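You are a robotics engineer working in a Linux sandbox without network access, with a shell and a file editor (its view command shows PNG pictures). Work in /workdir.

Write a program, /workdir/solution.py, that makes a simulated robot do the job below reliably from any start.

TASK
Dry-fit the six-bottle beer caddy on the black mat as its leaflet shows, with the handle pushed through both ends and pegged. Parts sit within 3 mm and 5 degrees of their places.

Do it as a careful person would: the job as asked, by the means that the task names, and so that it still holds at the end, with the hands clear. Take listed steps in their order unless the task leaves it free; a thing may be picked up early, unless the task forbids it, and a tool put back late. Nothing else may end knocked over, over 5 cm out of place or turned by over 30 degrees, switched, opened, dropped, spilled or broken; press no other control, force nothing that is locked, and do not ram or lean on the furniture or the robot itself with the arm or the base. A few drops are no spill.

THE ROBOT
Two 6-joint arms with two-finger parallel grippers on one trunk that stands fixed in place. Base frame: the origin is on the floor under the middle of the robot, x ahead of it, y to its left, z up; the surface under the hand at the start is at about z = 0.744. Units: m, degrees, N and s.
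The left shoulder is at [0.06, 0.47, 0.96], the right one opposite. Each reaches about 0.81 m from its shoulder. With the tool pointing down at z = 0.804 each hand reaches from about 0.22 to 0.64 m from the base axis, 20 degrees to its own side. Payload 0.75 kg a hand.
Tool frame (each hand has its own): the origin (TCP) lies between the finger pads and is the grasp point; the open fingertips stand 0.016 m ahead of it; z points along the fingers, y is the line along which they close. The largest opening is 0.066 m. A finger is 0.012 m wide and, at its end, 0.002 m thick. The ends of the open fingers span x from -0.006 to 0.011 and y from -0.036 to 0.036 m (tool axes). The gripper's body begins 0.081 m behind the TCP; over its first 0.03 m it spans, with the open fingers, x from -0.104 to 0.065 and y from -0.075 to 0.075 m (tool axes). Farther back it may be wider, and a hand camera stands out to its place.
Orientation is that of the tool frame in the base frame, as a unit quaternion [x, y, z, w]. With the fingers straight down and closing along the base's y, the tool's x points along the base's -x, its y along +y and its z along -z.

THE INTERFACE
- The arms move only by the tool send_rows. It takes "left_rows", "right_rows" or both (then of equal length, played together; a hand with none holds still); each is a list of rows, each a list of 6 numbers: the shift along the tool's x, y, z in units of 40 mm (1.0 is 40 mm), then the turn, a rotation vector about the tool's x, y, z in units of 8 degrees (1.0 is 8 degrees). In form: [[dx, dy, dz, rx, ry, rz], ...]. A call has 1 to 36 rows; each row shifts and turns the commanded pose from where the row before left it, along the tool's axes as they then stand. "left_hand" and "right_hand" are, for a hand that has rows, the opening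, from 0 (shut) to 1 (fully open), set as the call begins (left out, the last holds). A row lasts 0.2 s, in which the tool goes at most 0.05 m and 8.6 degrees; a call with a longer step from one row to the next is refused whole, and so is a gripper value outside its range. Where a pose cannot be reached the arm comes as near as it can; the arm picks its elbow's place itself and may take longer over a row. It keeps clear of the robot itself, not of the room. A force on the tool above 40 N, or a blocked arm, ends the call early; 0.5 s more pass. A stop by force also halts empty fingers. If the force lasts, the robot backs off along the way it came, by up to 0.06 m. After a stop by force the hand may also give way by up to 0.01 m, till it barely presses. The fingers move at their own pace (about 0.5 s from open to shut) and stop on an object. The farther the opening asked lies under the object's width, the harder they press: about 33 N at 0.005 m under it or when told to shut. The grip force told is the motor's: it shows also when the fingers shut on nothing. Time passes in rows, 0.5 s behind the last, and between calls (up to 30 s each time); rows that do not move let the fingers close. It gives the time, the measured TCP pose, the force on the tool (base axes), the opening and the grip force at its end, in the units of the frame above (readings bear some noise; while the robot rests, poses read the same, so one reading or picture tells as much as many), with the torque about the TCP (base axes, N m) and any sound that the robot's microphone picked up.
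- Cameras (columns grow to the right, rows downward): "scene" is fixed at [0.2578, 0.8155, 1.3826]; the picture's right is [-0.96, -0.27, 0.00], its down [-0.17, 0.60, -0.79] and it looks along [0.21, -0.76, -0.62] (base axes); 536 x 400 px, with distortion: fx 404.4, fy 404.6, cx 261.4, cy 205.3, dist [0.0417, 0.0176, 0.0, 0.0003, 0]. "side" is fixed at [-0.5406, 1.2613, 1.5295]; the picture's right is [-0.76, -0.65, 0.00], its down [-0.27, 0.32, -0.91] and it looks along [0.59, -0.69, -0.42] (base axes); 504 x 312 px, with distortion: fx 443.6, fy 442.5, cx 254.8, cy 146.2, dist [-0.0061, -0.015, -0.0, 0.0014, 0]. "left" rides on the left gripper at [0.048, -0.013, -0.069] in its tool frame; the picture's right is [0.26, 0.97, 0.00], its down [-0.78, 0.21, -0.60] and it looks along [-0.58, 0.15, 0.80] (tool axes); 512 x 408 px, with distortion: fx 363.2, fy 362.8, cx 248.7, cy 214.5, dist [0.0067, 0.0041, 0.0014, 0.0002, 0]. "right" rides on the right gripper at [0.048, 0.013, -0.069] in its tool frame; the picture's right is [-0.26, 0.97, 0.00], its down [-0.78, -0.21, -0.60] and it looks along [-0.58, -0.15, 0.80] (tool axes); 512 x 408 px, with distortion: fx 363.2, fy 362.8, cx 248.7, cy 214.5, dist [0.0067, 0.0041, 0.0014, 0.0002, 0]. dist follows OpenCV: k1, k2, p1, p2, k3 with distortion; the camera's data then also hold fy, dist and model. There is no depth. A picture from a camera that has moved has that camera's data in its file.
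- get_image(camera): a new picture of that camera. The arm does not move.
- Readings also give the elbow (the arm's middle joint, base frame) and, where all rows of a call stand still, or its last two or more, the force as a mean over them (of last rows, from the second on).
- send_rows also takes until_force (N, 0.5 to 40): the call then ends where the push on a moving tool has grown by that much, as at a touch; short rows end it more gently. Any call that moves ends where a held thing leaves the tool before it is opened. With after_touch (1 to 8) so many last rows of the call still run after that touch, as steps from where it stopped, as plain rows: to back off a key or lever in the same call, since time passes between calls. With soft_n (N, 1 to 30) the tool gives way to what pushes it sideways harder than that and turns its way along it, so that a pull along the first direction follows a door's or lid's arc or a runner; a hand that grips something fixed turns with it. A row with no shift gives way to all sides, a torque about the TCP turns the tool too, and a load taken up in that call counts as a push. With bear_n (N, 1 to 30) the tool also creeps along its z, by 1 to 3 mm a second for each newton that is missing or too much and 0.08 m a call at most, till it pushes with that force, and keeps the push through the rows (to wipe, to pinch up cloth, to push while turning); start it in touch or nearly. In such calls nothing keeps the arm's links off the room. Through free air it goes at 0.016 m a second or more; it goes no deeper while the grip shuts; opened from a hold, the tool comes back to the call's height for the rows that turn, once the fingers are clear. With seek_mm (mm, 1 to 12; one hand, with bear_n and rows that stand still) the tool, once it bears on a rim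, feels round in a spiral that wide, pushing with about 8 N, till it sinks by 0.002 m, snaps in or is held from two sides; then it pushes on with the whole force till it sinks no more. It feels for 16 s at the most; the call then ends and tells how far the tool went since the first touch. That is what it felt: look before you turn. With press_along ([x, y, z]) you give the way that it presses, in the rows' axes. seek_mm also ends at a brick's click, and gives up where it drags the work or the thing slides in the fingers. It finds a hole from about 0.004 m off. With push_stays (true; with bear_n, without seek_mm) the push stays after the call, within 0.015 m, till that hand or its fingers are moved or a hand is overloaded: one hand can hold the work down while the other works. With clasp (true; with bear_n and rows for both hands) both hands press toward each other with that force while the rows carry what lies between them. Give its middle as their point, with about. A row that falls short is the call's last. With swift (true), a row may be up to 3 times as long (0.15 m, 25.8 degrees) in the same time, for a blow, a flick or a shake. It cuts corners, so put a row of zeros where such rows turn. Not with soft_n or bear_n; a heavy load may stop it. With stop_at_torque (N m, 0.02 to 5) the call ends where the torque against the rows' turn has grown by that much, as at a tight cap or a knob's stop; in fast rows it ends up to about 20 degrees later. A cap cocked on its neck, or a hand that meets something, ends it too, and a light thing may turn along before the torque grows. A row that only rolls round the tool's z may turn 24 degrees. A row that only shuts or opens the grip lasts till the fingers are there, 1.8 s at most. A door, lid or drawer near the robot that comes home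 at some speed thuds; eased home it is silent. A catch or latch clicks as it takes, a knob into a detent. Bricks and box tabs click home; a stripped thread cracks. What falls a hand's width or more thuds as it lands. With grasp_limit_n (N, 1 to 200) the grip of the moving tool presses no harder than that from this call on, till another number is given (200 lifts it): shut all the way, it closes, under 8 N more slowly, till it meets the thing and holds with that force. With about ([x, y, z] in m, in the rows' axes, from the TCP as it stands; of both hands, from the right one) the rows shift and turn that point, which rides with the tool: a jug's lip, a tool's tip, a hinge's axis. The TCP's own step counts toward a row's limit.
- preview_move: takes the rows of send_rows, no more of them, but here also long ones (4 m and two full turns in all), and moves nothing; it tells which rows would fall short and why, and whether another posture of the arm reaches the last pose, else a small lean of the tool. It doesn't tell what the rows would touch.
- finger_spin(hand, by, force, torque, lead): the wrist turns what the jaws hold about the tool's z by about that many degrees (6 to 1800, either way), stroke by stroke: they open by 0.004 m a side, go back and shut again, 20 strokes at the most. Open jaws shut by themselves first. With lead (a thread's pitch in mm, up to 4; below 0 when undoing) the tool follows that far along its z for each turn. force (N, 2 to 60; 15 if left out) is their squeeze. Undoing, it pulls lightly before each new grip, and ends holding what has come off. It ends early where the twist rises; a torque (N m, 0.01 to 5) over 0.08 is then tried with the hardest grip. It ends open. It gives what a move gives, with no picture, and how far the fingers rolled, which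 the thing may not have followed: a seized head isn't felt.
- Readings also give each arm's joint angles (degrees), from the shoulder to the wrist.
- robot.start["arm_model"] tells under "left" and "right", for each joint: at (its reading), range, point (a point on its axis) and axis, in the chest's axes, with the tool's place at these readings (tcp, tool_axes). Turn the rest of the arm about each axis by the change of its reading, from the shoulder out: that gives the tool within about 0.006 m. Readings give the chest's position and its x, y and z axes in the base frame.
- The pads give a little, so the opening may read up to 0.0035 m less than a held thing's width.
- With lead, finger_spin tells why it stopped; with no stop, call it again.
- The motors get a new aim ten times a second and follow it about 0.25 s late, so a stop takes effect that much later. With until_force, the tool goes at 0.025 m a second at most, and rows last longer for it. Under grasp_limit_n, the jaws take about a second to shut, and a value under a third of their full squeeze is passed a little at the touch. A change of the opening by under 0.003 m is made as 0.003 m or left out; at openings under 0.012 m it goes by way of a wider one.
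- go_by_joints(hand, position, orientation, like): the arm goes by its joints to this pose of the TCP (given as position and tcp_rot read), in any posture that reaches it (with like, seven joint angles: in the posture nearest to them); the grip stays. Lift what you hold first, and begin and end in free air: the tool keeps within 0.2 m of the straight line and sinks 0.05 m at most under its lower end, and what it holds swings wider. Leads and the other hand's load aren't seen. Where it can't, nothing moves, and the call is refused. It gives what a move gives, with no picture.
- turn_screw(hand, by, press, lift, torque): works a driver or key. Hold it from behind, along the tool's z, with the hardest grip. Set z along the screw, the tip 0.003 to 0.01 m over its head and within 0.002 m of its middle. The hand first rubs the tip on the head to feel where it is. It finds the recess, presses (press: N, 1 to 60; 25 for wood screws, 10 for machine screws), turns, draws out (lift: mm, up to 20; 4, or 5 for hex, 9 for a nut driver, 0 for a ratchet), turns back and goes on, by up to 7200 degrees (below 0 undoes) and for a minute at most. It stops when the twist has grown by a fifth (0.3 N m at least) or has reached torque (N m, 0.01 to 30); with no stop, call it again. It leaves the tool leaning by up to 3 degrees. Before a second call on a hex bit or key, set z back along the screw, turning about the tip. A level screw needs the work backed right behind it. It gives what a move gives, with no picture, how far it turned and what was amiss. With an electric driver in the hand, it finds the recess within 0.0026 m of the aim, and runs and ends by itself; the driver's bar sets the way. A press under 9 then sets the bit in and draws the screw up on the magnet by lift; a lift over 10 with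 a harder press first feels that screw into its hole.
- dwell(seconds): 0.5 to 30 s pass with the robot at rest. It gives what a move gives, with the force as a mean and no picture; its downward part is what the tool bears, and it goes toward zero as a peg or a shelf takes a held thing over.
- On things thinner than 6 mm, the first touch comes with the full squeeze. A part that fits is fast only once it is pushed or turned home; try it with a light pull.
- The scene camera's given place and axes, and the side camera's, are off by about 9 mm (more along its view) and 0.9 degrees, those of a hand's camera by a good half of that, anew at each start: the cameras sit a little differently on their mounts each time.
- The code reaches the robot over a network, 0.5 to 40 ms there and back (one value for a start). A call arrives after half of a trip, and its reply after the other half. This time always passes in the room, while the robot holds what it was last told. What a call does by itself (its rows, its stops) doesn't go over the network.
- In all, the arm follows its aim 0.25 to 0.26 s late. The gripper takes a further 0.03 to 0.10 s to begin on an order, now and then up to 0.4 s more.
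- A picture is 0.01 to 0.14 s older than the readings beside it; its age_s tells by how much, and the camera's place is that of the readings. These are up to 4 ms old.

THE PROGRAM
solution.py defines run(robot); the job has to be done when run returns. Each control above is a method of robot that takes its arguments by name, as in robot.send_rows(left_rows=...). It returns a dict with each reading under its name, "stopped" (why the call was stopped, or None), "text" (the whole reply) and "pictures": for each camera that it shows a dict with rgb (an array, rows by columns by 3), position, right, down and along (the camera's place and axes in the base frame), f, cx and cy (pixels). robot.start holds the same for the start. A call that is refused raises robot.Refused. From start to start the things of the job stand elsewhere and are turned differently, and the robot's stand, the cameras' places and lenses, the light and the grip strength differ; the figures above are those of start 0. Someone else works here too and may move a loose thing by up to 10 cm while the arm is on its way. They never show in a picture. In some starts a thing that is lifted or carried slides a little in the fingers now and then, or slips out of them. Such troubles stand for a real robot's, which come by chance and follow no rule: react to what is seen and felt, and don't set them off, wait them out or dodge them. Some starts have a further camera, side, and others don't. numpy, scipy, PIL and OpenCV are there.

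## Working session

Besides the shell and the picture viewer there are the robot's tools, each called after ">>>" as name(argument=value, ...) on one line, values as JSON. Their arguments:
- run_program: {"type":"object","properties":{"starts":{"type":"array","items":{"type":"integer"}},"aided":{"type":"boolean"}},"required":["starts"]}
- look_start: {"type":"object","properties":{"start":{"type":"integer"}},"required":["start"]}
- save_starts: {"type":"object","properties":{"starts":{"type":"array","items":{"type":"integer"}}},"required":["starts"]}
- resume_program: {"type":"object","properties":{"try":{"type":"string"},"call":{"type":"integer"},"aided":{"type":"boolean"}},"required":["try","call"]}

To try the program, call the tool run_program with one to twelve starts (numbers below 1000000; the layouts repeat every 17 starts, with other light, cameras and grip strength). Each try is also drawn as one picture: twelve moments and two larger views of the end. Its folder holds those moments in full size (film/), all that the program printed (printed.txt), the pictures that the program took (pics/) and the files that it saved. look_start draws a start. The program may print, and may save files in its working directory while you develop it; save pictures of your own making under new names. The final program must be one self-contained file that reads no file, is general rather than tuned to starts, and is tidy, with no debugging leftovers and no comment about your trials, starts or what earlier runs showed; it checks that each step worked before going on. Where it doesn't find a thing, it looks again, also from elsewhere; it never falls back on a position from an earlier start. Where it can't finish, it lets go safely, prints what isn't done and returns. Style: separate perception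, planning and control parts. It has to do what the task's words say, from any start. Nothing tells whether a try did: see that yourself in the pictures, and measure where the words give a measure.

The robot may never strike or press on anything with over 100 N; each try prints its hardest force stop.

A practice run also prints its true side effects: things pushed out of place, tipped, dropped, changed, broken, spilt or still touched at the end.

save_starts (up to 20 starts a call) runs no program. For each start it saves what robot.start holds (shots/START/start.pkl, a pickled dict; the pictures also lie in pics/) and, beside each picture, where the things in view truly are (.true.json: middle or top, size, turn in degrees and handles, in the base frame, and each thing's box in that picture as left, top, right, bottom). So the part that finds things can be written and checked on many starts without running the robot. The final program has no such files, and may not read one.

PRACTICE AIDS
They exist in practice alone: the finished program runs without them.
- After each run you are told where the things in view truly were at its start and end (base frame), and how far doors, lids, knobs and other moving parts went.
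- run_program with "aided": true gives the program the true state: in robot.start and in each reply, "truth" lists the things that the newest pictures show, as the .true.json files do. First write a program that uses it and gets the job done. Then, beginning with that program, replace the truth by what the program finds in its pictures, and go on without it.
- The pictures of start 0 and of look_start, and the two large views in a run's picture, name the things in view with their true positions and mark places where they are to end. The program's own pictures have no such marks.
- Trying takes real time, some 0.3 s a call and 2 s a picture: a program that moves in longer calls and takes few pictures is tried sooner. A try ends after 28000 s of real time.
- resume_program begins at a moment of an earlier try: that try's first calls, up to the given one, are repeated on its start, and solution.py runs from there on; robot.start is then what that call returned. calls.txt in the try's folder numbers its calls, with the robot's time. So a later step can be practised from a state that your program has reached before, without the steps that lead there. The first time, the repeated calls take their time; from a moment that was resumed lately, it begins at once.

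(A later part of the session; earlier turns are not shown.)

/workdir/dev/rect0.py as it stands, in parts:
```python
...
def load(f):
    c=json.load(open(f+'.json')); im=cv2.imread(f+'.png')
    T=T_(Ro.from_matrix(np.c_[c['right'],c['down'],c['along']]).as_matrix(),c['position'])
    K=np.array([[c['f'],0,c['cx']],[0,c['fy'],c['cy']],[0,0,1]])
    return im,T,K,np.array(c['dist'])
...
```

```bash
cd /workdir && cat dev/base0.py dev/params.py dev/ba.py
```

```text
import numpy as np, pickle, cv2, time
from scipy.spatial.transform import Rotation as Ro
np.set_printoptions(precision=4,suppress=True,linewidth=160)
def rot(v): return Ro.from_rotvec(v).as_matrix()
def rvec(R): return Ro.from_matrix(R).as_rotvec()
def T_(R,p):
    T=np.eye(4);T[:3,:3]=R;T[:3,3]=p;return T
def inv(T): return T_(T[:3,:3].T,-T[:3,:3].T@T[:3,3])
def Rz(a): return rot([0,0,a])
def Ry(a): return rot([0,a,0])
def Rx(a): return rot([a,0,0])
DOWN=np.diag([-1.,1,-1])
def ori(yaw=0,pitch=0,roll=0):
    return Ro.from_euler('ZYX',[yaw,-pitch,roll],degrees=True).as_matrix()@DOWN
SH={'left':np.array([0.06,0.47,0.96]),'right':np.array([0.06,-0.47,0.96])}
SG={'left':np.array([-1,1,1,-1,1,-1.]),'right':np.ones(6)}
LU=np.hypot(0.3,0.0595);AU=np.arctan2(0.0595,0.3);LF=0.3;LT=0.1997
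LIM=np.radians([[-175,175],[-104,70],[2,178],[-175,175],[-105,126],[-175,175]])
def fk(h,q):
    q=q*SG[h]; R=Rz(q[0])@Ry(q[1]); e=SH[h]+R@[0.0595,0,0.3]; R=R@Ry(q[2]); w=e+R@[0,0,LF]
    R=R@Rz(q[3])@Ry(q[4])@Rz(q[5]); return T_(R,w+R@[0,0,LT])
def ik(h,T,flip=False):
    w=T[:3,3]-T[:3,2]*LT-SH[h]; d=np.linalg.norm(w)
    if d>LU+LF: return None
    q1=np.arctan2(w[1],w[0]); el=np.arccos((d*d-LU*LU-LF*LF)/(2*LU*LF))
    a=np.arctan2(np.hypot(w[0],w[1]),w[2])-np.arctan2(LF*np.sin(el),LU+LF*np.cos(el))
    q2=a-AU;q3=el+AU
    M=(Rz(q1)@Ry(q2+q3)).T@T[:3,:3]
    s=-1 if flip else 1
    q5=s*np.arccos(np.clip(M[2,2],-1,1));q4=np.arctan2(s*M[1,2],s*M[0,2]);q6=np.arctan2(s*M[2,1],-s*M[2,0])
    q=np.array([q1,q2,q3,q4,q5,q6])*SG[h]
    if (q<LIM[:,0]).any() or (q>LIM[:,1]).any(): return None
    return q
CAM={'left':T_(Ro.from_matrix(np.array([[0.2565,0.9665,0],[-0.7757,0.2059,-0.5966],[-0.5766,0.153,0.8026]]).T).as_matrix(),[0.0477,-0.0127,-0.0697]),
     'right':T_(Ro.from_matrix(np.array([[-0.2565,0.9665,0],[-0.7757,-0.2059,-0.5966],[-0.5766,-0.153,0.8026]]).T).as_matrix(),[0.0477,0.0127,-0.0697])}
def pose(r,h): return T_(Ro.from_quat(r[h+'_tcp_rot']).as_matrix(),r[h+'_position'])
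def rows_to(T0,T1,step=0.04,ang=7.5):
    rv=rvec(T0[:3,:3].T@T1[:3,:3]);d=T1[:3,3]-T0[:3,3]
    n=int(max(1,np.ceil(np.linalg.norm(d)/step),np.ceil(np.degrees(np.linalg.norm(rv))/ang)))
    rows=[];R=T0[:3,:3]
    for i in range(n):
        rows.append([float(x) for x in np.r_[R.T@d/n/0.04,np.degrees(rv)/n/8]]); R=R@rot(rv/n)
    return rows
def lookat(h,c,t,pref=0,rolls=range(-180,180,10)):
    c=np.array(c,float);a=np.array(t,float)-c;a/=np.linalg.norm(a);best=None
    x=np.cross(a,[0.3,0.1,1]);x/=np.linalg.norm(x);B=np.c_[x,np.cross(a,x),a]
    for r in rolls:
        T=T_(B@Rz(np.radians(r)),c)@inv(CAM[h]);q=ik(h,T)
        if q is None or np.linalg.norm(T[:3,3]-T[:3,2]*LT-SH[h])>0.595 or abs(q[4])<0.15: continue
        sc=T[2,2]+0.15*abs(q[5])+0.15*abs(q[3])
        if best is None or sc<best[0]: best=(sc,T,q)
    return None if best is None else best[1]
class Bot:
    def __init__(s,robot):
        s.robot=robot;s.r=robot.start;s.cmd={h:pose(s.r,h) for h in SH};s.log=[('start',None,None,robot.start)]
    def send(s,h,rows,hand=None,**k):
        a={h+'_rows':rows}
        if hand is not None: a[h+'_hand']=hand
        s.r=s.robot.send_rows(**a,**k); s.log.append(('move',h,s.cmd[h].copy(),s.r))
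        T=pose(s.r,h)
        print(len(s.log)-1,h,'cmd',s.cmd[h][:3,3],'err mm',(1000*(T[:3,3]-s.cmd[h][:3,3])).round(1),'deg',np.degrees(rvec(T[:3,:3]@s.cmd[h][:3,:3].T)).round(2),'F',s.r[h+'_contact_force'],'w',s.r[h+'_gripper_width'],s.r['stopped'])
    def go(s,h,T,hand=None,step=0.04,wait=2,**k):
        rows=rows_to(s.cmd[h],T,step)+[[0.]*6]*wait
        s.cmd[h]=T.copy()
        while rows:
            s.send(h,rows[:36],hand,**k);rows=rows[36:]
    def goq(s,h,T,hand=None):
        q0=ik(h,s.cmd[h]);q1=ik(h,T);rows=[];Tp=s.cmd[h]
        n=int(np.ceil(np.abs(q1-q0).max()/0.07))+1
        for i in range(1,n+1):
            Ti=fk(h,q0+(q1-q0)*i/n);rows+=rows_to(Tp,Ti);Tp=Ti
        rows+=[[0.]*6]*2;s.cmd[h]=T.copy()
        while rows:
            s.send(h,rows[:36],hand);rows=rows[36:]
    def pic(s,c):
        r=s.robot.get_image(camera=c);s.log.append(('pic',c,s.r,r));print(len(s.log)-1,'pic',c);return r
    def save(s): pickle.dump(s.log,open('log.pkl','wb'))
# parametrised part geometry (mm) for bundle adjustment
P0=dict(fl=132,fw=95,fh=18,mx=112,mw=6.5,ml=40.5,gw=3.5,gd=6,
 pw=95,pt=6,tw=40,tl=16,tc=2,so=79.6,si=72.8,sb=12,le=90,po=88.7,ptop=106,pc=2,pci=2,sc=1.5,bi=64,bz=106,nx=27,nz=206,ax=26.5,az=218,bx=20,bz2=233,top=240,hw=9.6,h0=205,h1=224,
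 ll=105,lt=3,lh=76,lx=35,lsw=3.4,lsb=41,lc=2,lbc=3,
 sl=67.5,st=3,sh=70,ssw=3.4,sst=35,ssc=2,sbc=0.3,
 al=124,ab=105,at=6,att=3,ah=13,
 rl=130,rw=16,rt=5.5,rx=112,rhx=6.5,ry0=-5.2,ry1=5.2,
 hl=150,hs=9,hc=1,hx=128,hr=4.5,
 gr=7.5,gs=4,gl=26,gt=26,gc=2,
 mat_x=142,mat_y=105)
def shapes(p):
    class O: pass
    o=O();o.__dict__.update(p)
    S={}
    mort=[oblong(s*o.mx-o.mw,s*o.mx+o.mw,-o.ml,o.ml) for s in(1,-1)]
    a,b=o.mx-o.mw,o.mx+o.mw
    ish=mirrored([(a,-o.gw),(a,-o.ml),(b,-o.ml),(b,o.ml),(a,o.ml),(a,o.gw)])
    out=oblong(-o.fl,o.fl,-o.fw,o.fw)
    S['floor']=Shape([Prism('xyz',out,-o.fh,-o.gd,mort),Prism('xyz',out,-o.gd,0,[ish])])
    half=[(o.tw-o.tc,-o.tl),(o.tw,-o.tl+o.tc),(o.tw,0),(o.pw,0),(o.pw,o.le),(o.po,o.le),(o.po,o.ptop-o.pc),(o.po-o.pc,o.ptop),(o.so+o.pci,o.ptop),(o.so,o.ptop-o.pci),(o.so,o.sb),(o.si,o.sb),(o.si,o.le-o.sc),(o.si-o.sc,o.le),(o.bi,o.le),(o.bi,o.bz),(o.nx,o.nz),(o.ax,o.az),(o.bx,o.bz2),(o.__dict__.get('cx',8),o.top)]
    S['end']=Shape([Prism('xzy',mirrored(half),-o.pt,o.pt,[oblong(-o.hw,o.hw,o.h0,o.h1)])])
    half=[(o.ll-o.lbc,0),(o.ll,o.lbc),(o.ll,o.lh),(o.lx+o.lsw+o.lc,o.lh),(o.lx+o.lsw,o.lh-o.lc),(o.lx+o.lsw,o.lsb),(o.lx-o.lsw,o.lsb),(o.lx-o.lsw,o.lh-o.lc),(o.lx-o.lsw-o.lc,o.lh)]
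    S['long']=Shape([Prism('xzy',mirrored(half),-o.lt,o.lt)])
    half=[(o.ssw,o.sst),(o.ssw,o.ssc),(o.ssw+o.ssc,0),(o.sl-o.sbc,0),(o.sl,o.sbc),(o.sl,o.sh)]
    S['short']=Shape([Prism('xzy',mirrored(half),-o.st,o.st)])
    half=[(o.ab,-o.at),(o.ab,-o.att),(o.al,-o.att),(o.al,o.att),(o.ab,o.att),(o.ab,o.at)]
    S['slat']=Shape([Prism('xyz',mirrored(half),-o.ah,o.ah)])
    S['rail']=Shape([Prism('xyz',oblong(-o.rl,o.rl,-o.rw,o.rw),-o.rt,o.rt,[oblong(s*o.rx-o.rhx,s*o.rx+o.rhx,o.ry0,o.ry1) for s in(1,-1)])])
    S['handle']=Shape([Prism('yzx',mirrored([(o.hs-o.hc,-o.hs),(o.hs,-o.hs+o.hc),(o.hs,o.hs-o.hc),(o.hs-o.hc,o.hs)]),-o.hl,o.hl)],[ring_mark(s*o.hx,0,t*o.hs,o.hr) for s in(1,-1) for t in (1,-1)],rounded=True)
    S['peg']=Shape([Prism('xyz',circle(0,0,o.gr),0,o.gt-o.gc),Prism('xyz',circle(0,0,o.gs),-o.gl,0)])
    S['mat']=Shape([block(-o.mat_x,o.mat_x,-o.mat_y,o.mat_y,-2,0)])
    return S
import sys,json,glob,pickle,os
for f in ('src/a_math.py','src/b_shape.py','src/c_view.py','dev/params.py'): exec(open(f).read())
np.set_printoptions(precision=3,suppress=True,linewidth=170)
def loadpic(f):
    d=json.load(open(f+'.json'));d['rgb']=cv2.imread(f+'.png')[...,::-1].copy();return Picture(d)
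def jac_cam(pic,cam,st):
    p=local(cam,st.point);F=pic.flow(p)
    return np.concatenate([-F,np.cross(F,p[:,None])],2)
def coarse(pic,cam,solids,wanted,cov,mask=None,rng=np.random.default_rng(0)):
    for blur,n in ((4,20000),(2.5,4000)):
        st=Stretches(pic,cam,solids,wanted,spacing=20,margin=-25 if blur>3 else 0)
        if len(st.pixel)>250: st.keep(rng.permutation(len(st.pixel))[:250])
        J=jac_cam(pic,cam,st).astype(np.float32);M=pic.edge_maps(blur);L=np.linalg.cholesky(cov);lay=pic.layers(st.normal)
        w=(st.length/20).astype(np.float32)
        def sc(Z):
            px=st.pixel.astype(np.float32)+((Z@L.T).astype(np.float32)@J.reshape(-1,6).T).reshape(len(Z),-1,2)
            return pic.lookup(M,px,lay)@w-0.3*np.sum(Z**2,1)
        Z=rng.normal(size=(n,6));s=sc(Z)
        for k in (0.3,0.2,0.12,0.08,0.05):
            top=np.argsort(-s)[:60];Z=np.vstack([Z[top],np.repeat(Z[top],30,0)+k*rng.normal(size=(1800,6))]);s=sc(Z)
        cam=cam@twist(L@Z[np.argmax(s)]);cov=np.diag([.004]*3+[.015]*3)**2
    return cam
def match(pic,st,reach,sig):
    off,w=pic.steps(st.pixel,st.normal,st.length,reach)
    g=w*np.exp(-0.5*(off/sig)**2);tot=g.sum(1)+0.08
    return (g*off).sum(1)/np.maximum(g.sum(1),1e-9),g.sum(1)/tot*np.minimum(st.length/10,1)*np.where(st.crowded(),0.15,1)
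def draw(pic,st,wt=None,s=2):
    im=cv2.resize(pic.rgb[...,::-1].astype(np.uint8),None,fx=s,fy=s,interpolation=cv2.INTER_CUBIC)
    for i in range(len(st.pixel)):
        t=st.normal[i,::-1]*[1,-1]*st.length[i]*0.3;c=(0,255,0) if wt is None or wt[i]>0.3 else (255,0,255)
        a,b=[tuple(np.round((((st.pixel[i]+k*t)+0.5)*s-0.5)*16).astype(int)) for k in(1,-1)]
        cv2.line(im,a,b,c,1,cv2.LINE_AA,4)
    return im
def sheet(ims,cols,out):
    H=max(i.shape[0] for i in ims);W=max(i.shape[1] for i in ims);c=np.zeros((-(-len(ims)//cols)*H,cols*W,3),np.uint8)
    for k,i in enumerate(ims): c[k//cols*H:k//cols*H+i.shape[0],k%cols*W:k%cols*W+i.shape[1]]=i
    cv2.imwrite(out,c)
def layout4():
    Q=rz(-90*DEG);B=[('floor',frame(Q,(.552,-.002,.76))),('mat',frame(Q,(.552,-.002,.742))),('end',shift(.505,-.3318,.762)),('end',shift(.505,-.3955,.762)),
     ('long',frame(Q,(.335,-.2925,.748))),('short',shift(.505,-.207,.746)),('short',shift(.505,-.267,.746)),
     ('rail',frame(Q,(.35,-.002,.7575))),('rail',frame(Q,(.412,-.002,.7575))),('handle',frame(Q,(.295,-.03,.761)))]
    return B+[('slat',shift(.419,.1847+.042*i,.763)) for i in range(6)]+[('peg',shift(.59,.177,.77))]
if __name__=='__main__':
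    S=shapes(P0);B=layout4();solids=[(S[n],T) for n,T in B];cams={};ims=[]
    for f in sorted(glob.glob('runs/004_start4/pics/*.png')):
        k=os.path.basename(f)[:-4]
        if k[:3] in('000','012','015','017','020','022'): continue
        pic=loadpic(f[:-4]);t=time.time();want=[i for i,b in enumerate(B) if b[0] not in('handle',)]
        cam=coarse(pic,pic.told,solids,want,np.diag([.008]*3+[.045]*3)**2)
        for sig in (3,3,2,2,1.5,1,1):
            st=Stretches(pic,cam,solids,want);r,w=match(pic,st,8,sig);J=np.einsum('ni,nij->nj',st.normal,jac_cam(pic,cam,st))
            cam=cam@twist(np.linalg.solve((J.T*w)@J+np.diag([1e5]*3+[1e3]*3),J.T@(w*r)))
        g=gap(pic.told,cam);print(k,(g[:3]*1000).round(1),(g[3:]/DEG).round(1),len(w),w.mean().round(2),round(time.time()-t,2));cams[k]=cam
        im=draw(pic,Stretches(pic,cam,solids,range(len(B))),s=1);cv2.putText(im,k,(4,16),0,.5,(0,255,255));ims.append(im)
    pickle.dump(cams,open('dev/cams4.pkl','wb'));sheet(ims[:12],4,'v/a.png');sheet(ims[12:],4,'v/b.png')
```

View /workdir/start0/pics/000_scene.png

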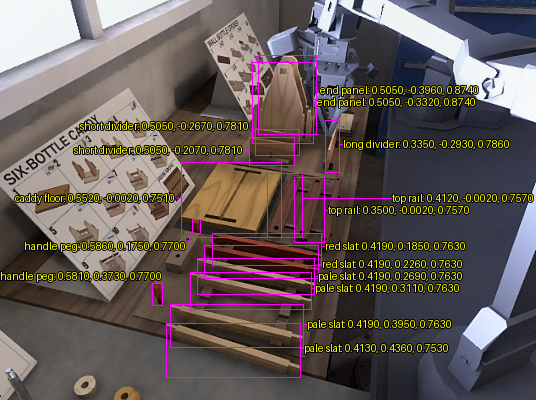

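View /workdir/v/a.png

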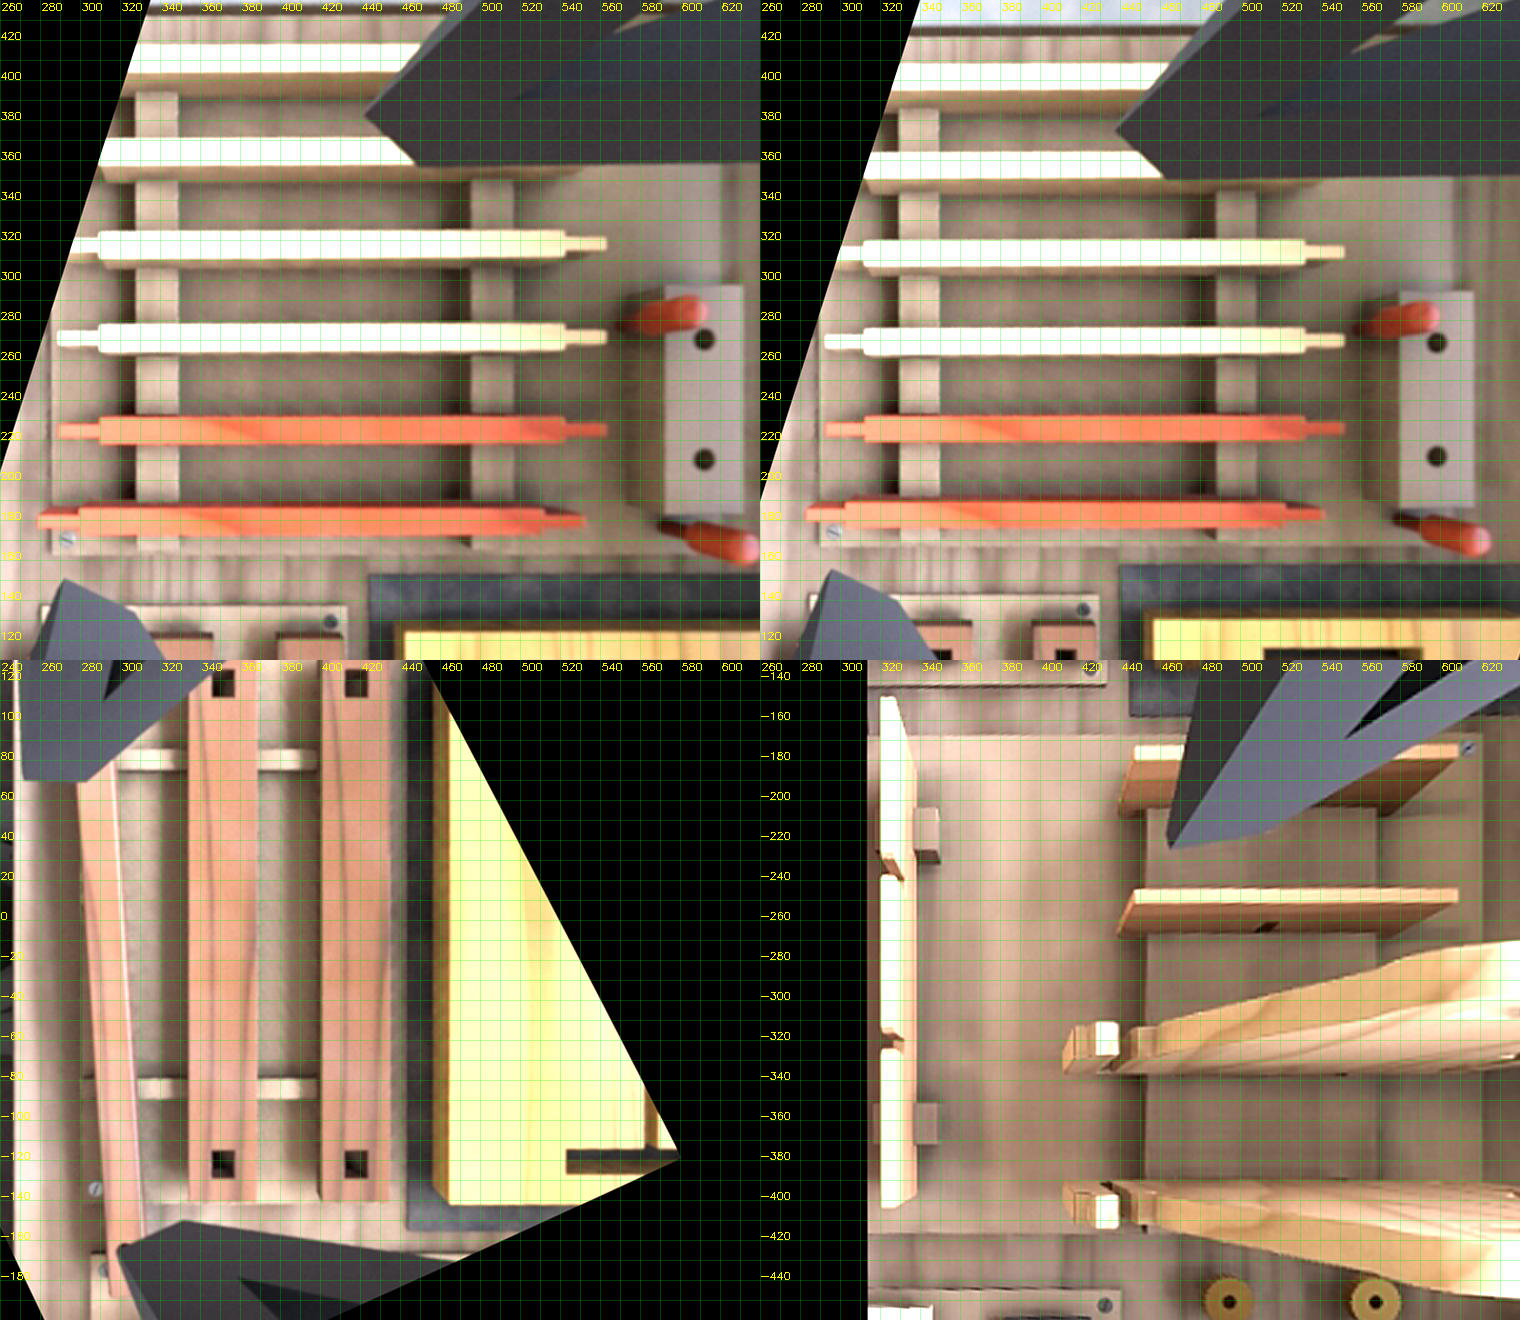

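```bash
cd /workdir && python -c "
import json
d=json.load(open('shots/0/pics/000_scene.true.json')) if __import__('os').path.exists('shots/0/pics/000_scene.true.json') else None
print(json.dumps(d)[:5000])
"; ls shots/0 shots/0/pics; ls runs/004_start4/pics | head -70 | tr '\n' ' '
```

```text
{"time_s": 0.0, "things": [{"name": "caddy floor", "centre": [0.552, -0.002, 0.751], "size": [0.264, 0.19, 0.018], "yaw": -90.0, "tilt": 0, "foot_top_z": [0.742, 0.76], "box": [181, 162, 281, 237]}, {"name": "end panel", "centre": [0.505, -0.332, 0.874], "size": [0.19, 0.012, 0.256], "yaw": 0.0, "tilt": 0, "foot_top_z": [0.746, 1.002], "box": [252, 62, 313, 143]}, {"name": "pale slat", "centre": [0.419, 0.395, 0.763], "size": [0.248, 0.012, 0.026], "yaw": 0.0, "tilt": 0, "foot_top_z": [0.75, 0.776], "box": [170, 304, 303, 347]}, {"name": "red slat", "centre": [0.419, 0.226, 0.763], "size": [0.248, 0.012, 0.026], "yaw": 0.0, "tilt": 0, "foot_top_z": [0.75, 0.776], "box": [204, 245, 318, 278]}, {"name": "pale slat", "centre": [0.419, 0.311, 0.763], "size": [0.248, 0.012, 0.026], "yaw": 0.0, "tilt": 0, "foot_top_z": [0.75, 0.776], "box": [190, 272, 311, 309]}, {"name": "top rail", "centre": [0.35, -0.002, 0.757], "size": [0.26, 0.032, 0.011], "yaw": -90.0, "tilt": 0, "foot_top_z": [0.752, 0.763], "box": [294, 177, 324, 242]}, {"name": "short divider", "centre": [0.505, -0.207, 0.781], "size": [0.135, 0.006, 0.07], "yaw": 0.0, "tilt": 0, "foot_top_z": [0.746, 0.816], "box": [249, 137, 294, 165]}, {"name": "handle peg", "centre": [0.581, 0.373, 0.77], "size": [0.015, 0.015, 0.052], "yaw": -92.0, "tilt": 0, "foot_top_z": [0.744, 0.796], "box": [152, 283, 162, 305]}, {"name": "end panel", "centre": [0.505, -0.396, 0.874], "size": [0.19, 0.012, 0.256], "yaw": 0.0, "tilt": 0, "foot_top_z":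 [0.746, 1.002], "box": [258, 55, 316, 134]}, {"name": "pale slat", "centre": [0.413, 0.436, 0.753], "size": [0.248, 0.012, 0.026], "yaw": -4.0, "tilt": 0, "foot_top_z": [0.74, 0.766], "box": [166, 323, 300, 377]}, {"name": "red slat", "centre": [0.419, 0.185, 0.763], "size": [0.248, 0.012, 0.026], "yaw": 0.0, "tilt": 0, "foot_top_z": [0.75, 0.776], "box": [212, 233, 321, 265]}, {"name": "pale slat", "centre": [0.419, 0.269, 0.763], "size": [0.248, 0.012, 0.026], "yaw": 0.0, "tilt": 0, "foot_top_z": [0.75, 0.776], "box": [197, 258, 314, 294]}, {"name": "top rail", "centre": [0.412, -0.002, 0.757], "size": [0.26, 0.032, 0.011], "yaw": -90.0, "tilt": 0, "foot_top_z": [0.752, 0.763], "box": [267, 173, 302, 237]}, {"name": "short divider", "centre": [0.505, -0.267, 0.781], "size": [0.135, 0.006, 0.07], "yaw": 0.0, "tilt": 0, "foot_top_z": [0.746, 0.816], "box": [255, 129, 299, 155]}, {"name": "handle peg", "centre": [0.586, 0.175, 0.77], "size": [0.015, 0.015, 0.052], "yaw": 101.0, "tilt": 0, "foot_top_z": [0.744, 0.796], "box": [192, 219, 200, 233]}, {"name": "long divider", "centre": [0.335, -0.293, 0.786], "size": [0.21, 0.006, 0.076], "yaw": -90.0, "tilt": 0, "foot_top_z": [0.748, 0.824], "box": [325, 120, 339, 172]}]}
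shots/0:
pics
start.pkl

shots/0/pics:
000_left.json
000_left.png
000_left.true.json
000_right.json
000_right.png
000_right.true.json
000_scene.json
000_scene.png
000_scene.true.json
000_side.json
000_side.png
000_side.true.json
000_left.json 000_left.png 000_right.json 000_right.png 000_scene.json 000_scene.png 000_side.json 000_side.png 004_left.json 004_left.png 007_left.json 007_left.png 010_left.json 010_left.png 012_left.json 012_left.png 015_left.json 015_left.png 017_left.json 017_left.png 020_left.json 020_left.png 022_left.json 022_left.png 025_left.json 025_left.png 028_left.json 028_left.png 032_left.json 032_left.png 035_left.json 035_left.png 037_left.json 037_left.png 040_left.json 040_left.png 043_left.json 043_left.png 045_left.json 045_left.png 048_left.json 048_left.png 051_right.json 051_right.png 054_right.json 054_right.png 056_right.json 056_right.png 059_right.json 059_right.png 061_right.json 061_right.png 064_right.json 064_right.png 066_right.json 066_right.png 068_right.json 068_right.png 071_right.json 071_right.png 073_right.json 073_right.png 076_right.json 076_right.png 
```

```bash
cd /workdir && ls runs/005_start4/pics/*.png | xargs -n1 basename | tr '\n' ' '; cat dev/ex2.py; cat mont.py; python mont.py v/a.png 4 0.9 $(ls runs/005_start4/pics/0[0-4]*_left.png | sed -n 2,13p)
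```

```text
000_left.png 000_right.png 000_scene.png 000_side.png 007_left.png 010_left.png 014_left.png 017_left.png 020_left.png 024_left.png 029_left.png 033_left.png 040_left.png 045_left.png 048_left.png 050_left.png 052_left.png 055_left.png 057_left.png def run(robot):
    b=Bot(robot)
    b.goq('right',T_(ori(0),[0.25,-0.3,1.1]))
    # right hand horizontal, pointing to +y
    Rr=np.c_[[0,0,-1.],[-1,0,0],[0,1,0]] if False else None
    z=np.array([0.3,0.8,-0.5]);z/=np.linalg.norm(z);y=np.cross([0,0,1],z);y/=np.linalg.norm(y)
    R0=np.c_[np.cross(y,z),y,z]
    p=np.array([0.40,-0.02,1.05])
    b.goq('left',T_(ori(0),[0.3,0.3,1.1]))
    for roll in (0,45,90,135,-45,-90,-135):
        T=T_(R0@Rz(np.radians(roll)),p)
        if ik('right',T) is None: print('no',roll);continue
        b.goq('right',T,hand=1.0 if roll in(0,90,-90,45) else 0.2)
        for c,t in (((0.22,0.10,1.15),p-z*0.06),((0.42,0.17,1.15),p-z*0.05)):
            if c[0]>0.4 and roll not in (0,90): continue
            b.goq('left',lookat('left',c,t));b.pic('left')
    b.goq('right',T_(ori(0),[0.25,-0.3,1.1]))
    b.goq('left',T_(ori(0,10),[0.55,0.25,0.98]))
    for w in (1,0.7,0.4,0.2,0.1,0):
        b.go('left',b.cmd['left'],hand=w,wait=4);b.pic('left')
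    b.goq('left',T_(ori(-40,35),[0.50,0.1,0.95]),hand=1)
    q0=ik('left',b.cmd['left'])
    for j in range(6):
        q=q0.copy()
        for d in [1]*3+[-0.2]*12+[0.2]*10+[-2.6]:
            q[j]+=np.radians(d); b.go('left',fk('left',q),wait=1)
    for i in range(3):
        b.r=robot.dwell(seconds=5);b.log.append(('move','left',b.cmd['left'],b.r))
    b.save()
import sys,cv2,numpy as np,os
# mont.py out cols scale files...
out=sys.argv[1];cols=int(sys.argv[2]);s=float(sys.argv[3]);fs=sys.argv[4:]
ims=[]
for f in fs:
    im=cv2.imread(f); im=cv2.resize(im,None,fx=s,fy=s,interpolation=cv2.INTER_CUBIC if s>1 else cv2.INTER_AREA)
    cv2.putText(im,os.path.basename(f)[:-4],(4,16),0,0.55,(0,255,0),1); ims.append(im)
H=max(i.shape[0] for i in ims);W=max(i.shape[1] for i in ims)
rows=-(-len(ims)//cols); c=np.zeros((rows*H,cols*W,3),np.uint8)
for k,i in enumerate(ims): c[k//cols*H:k//cols*H+i.shape[0],k%cols*W:k%cols*W+i.shape[1]]=i
cv2.imwrite(out,c)
```

View /workdir/v/a.png

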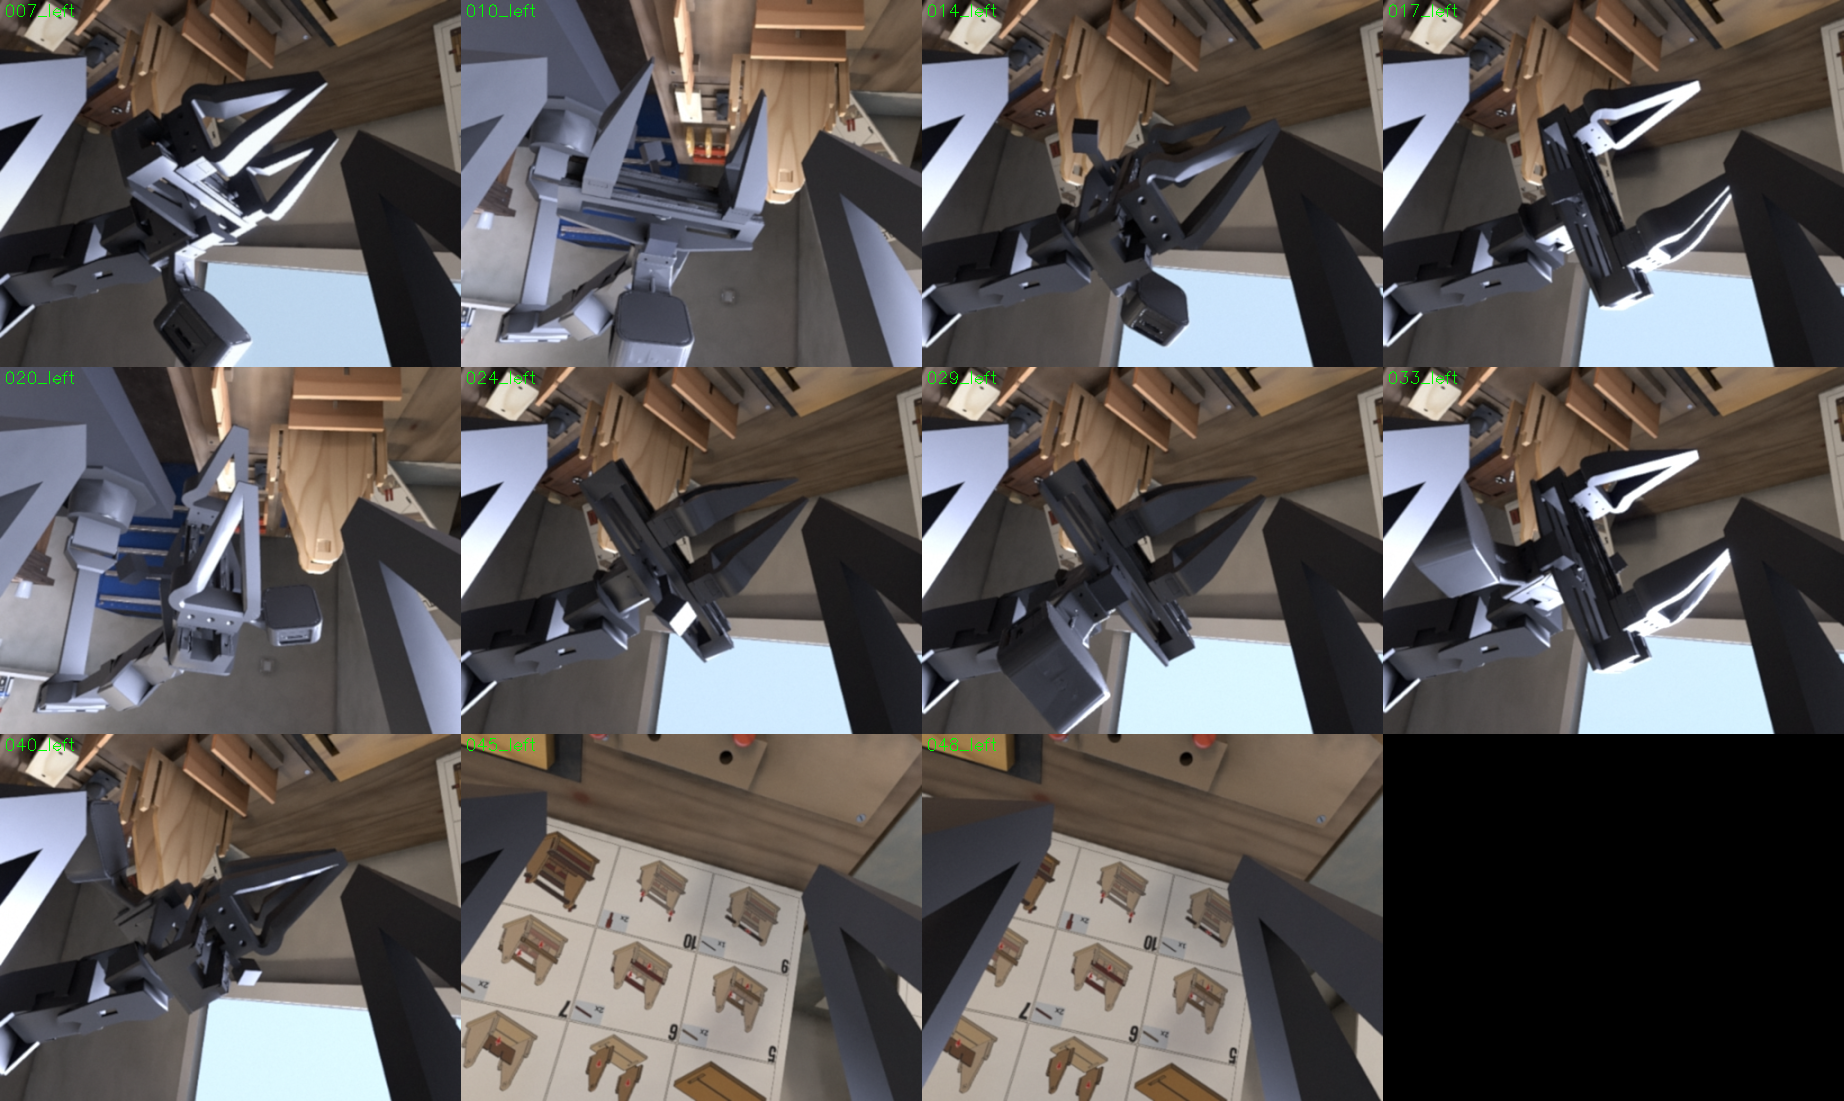

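```bash
cd /workdir && cat grid.py && P=runs/005_start4/pics && python grid.py $P/020_left.png v/g1.png 3 150 50 380 360 && python grid.py $P/010_left.png v/g2.png 3 90 50 360 360 && python mont.py v/a.png 2 1 v/g1.png v/g2.png
```

```text
import sys,cv2,numpy as np
# grid.py in out scale x0 y0 x1 y1 : zoom with ticks
im=cv2.imread(sys.argv[1]); s=int(sys.argv[3]); x0,y0,x1,y1=map(int,sys.argv[4:8])
im=cv2.resize(im[y0:y1,x0:x1],None,fx=s,fy=s,interpolation=cv2.INTER_CUBIC)
cv2.imwrite(sys.argv[2],im)
```

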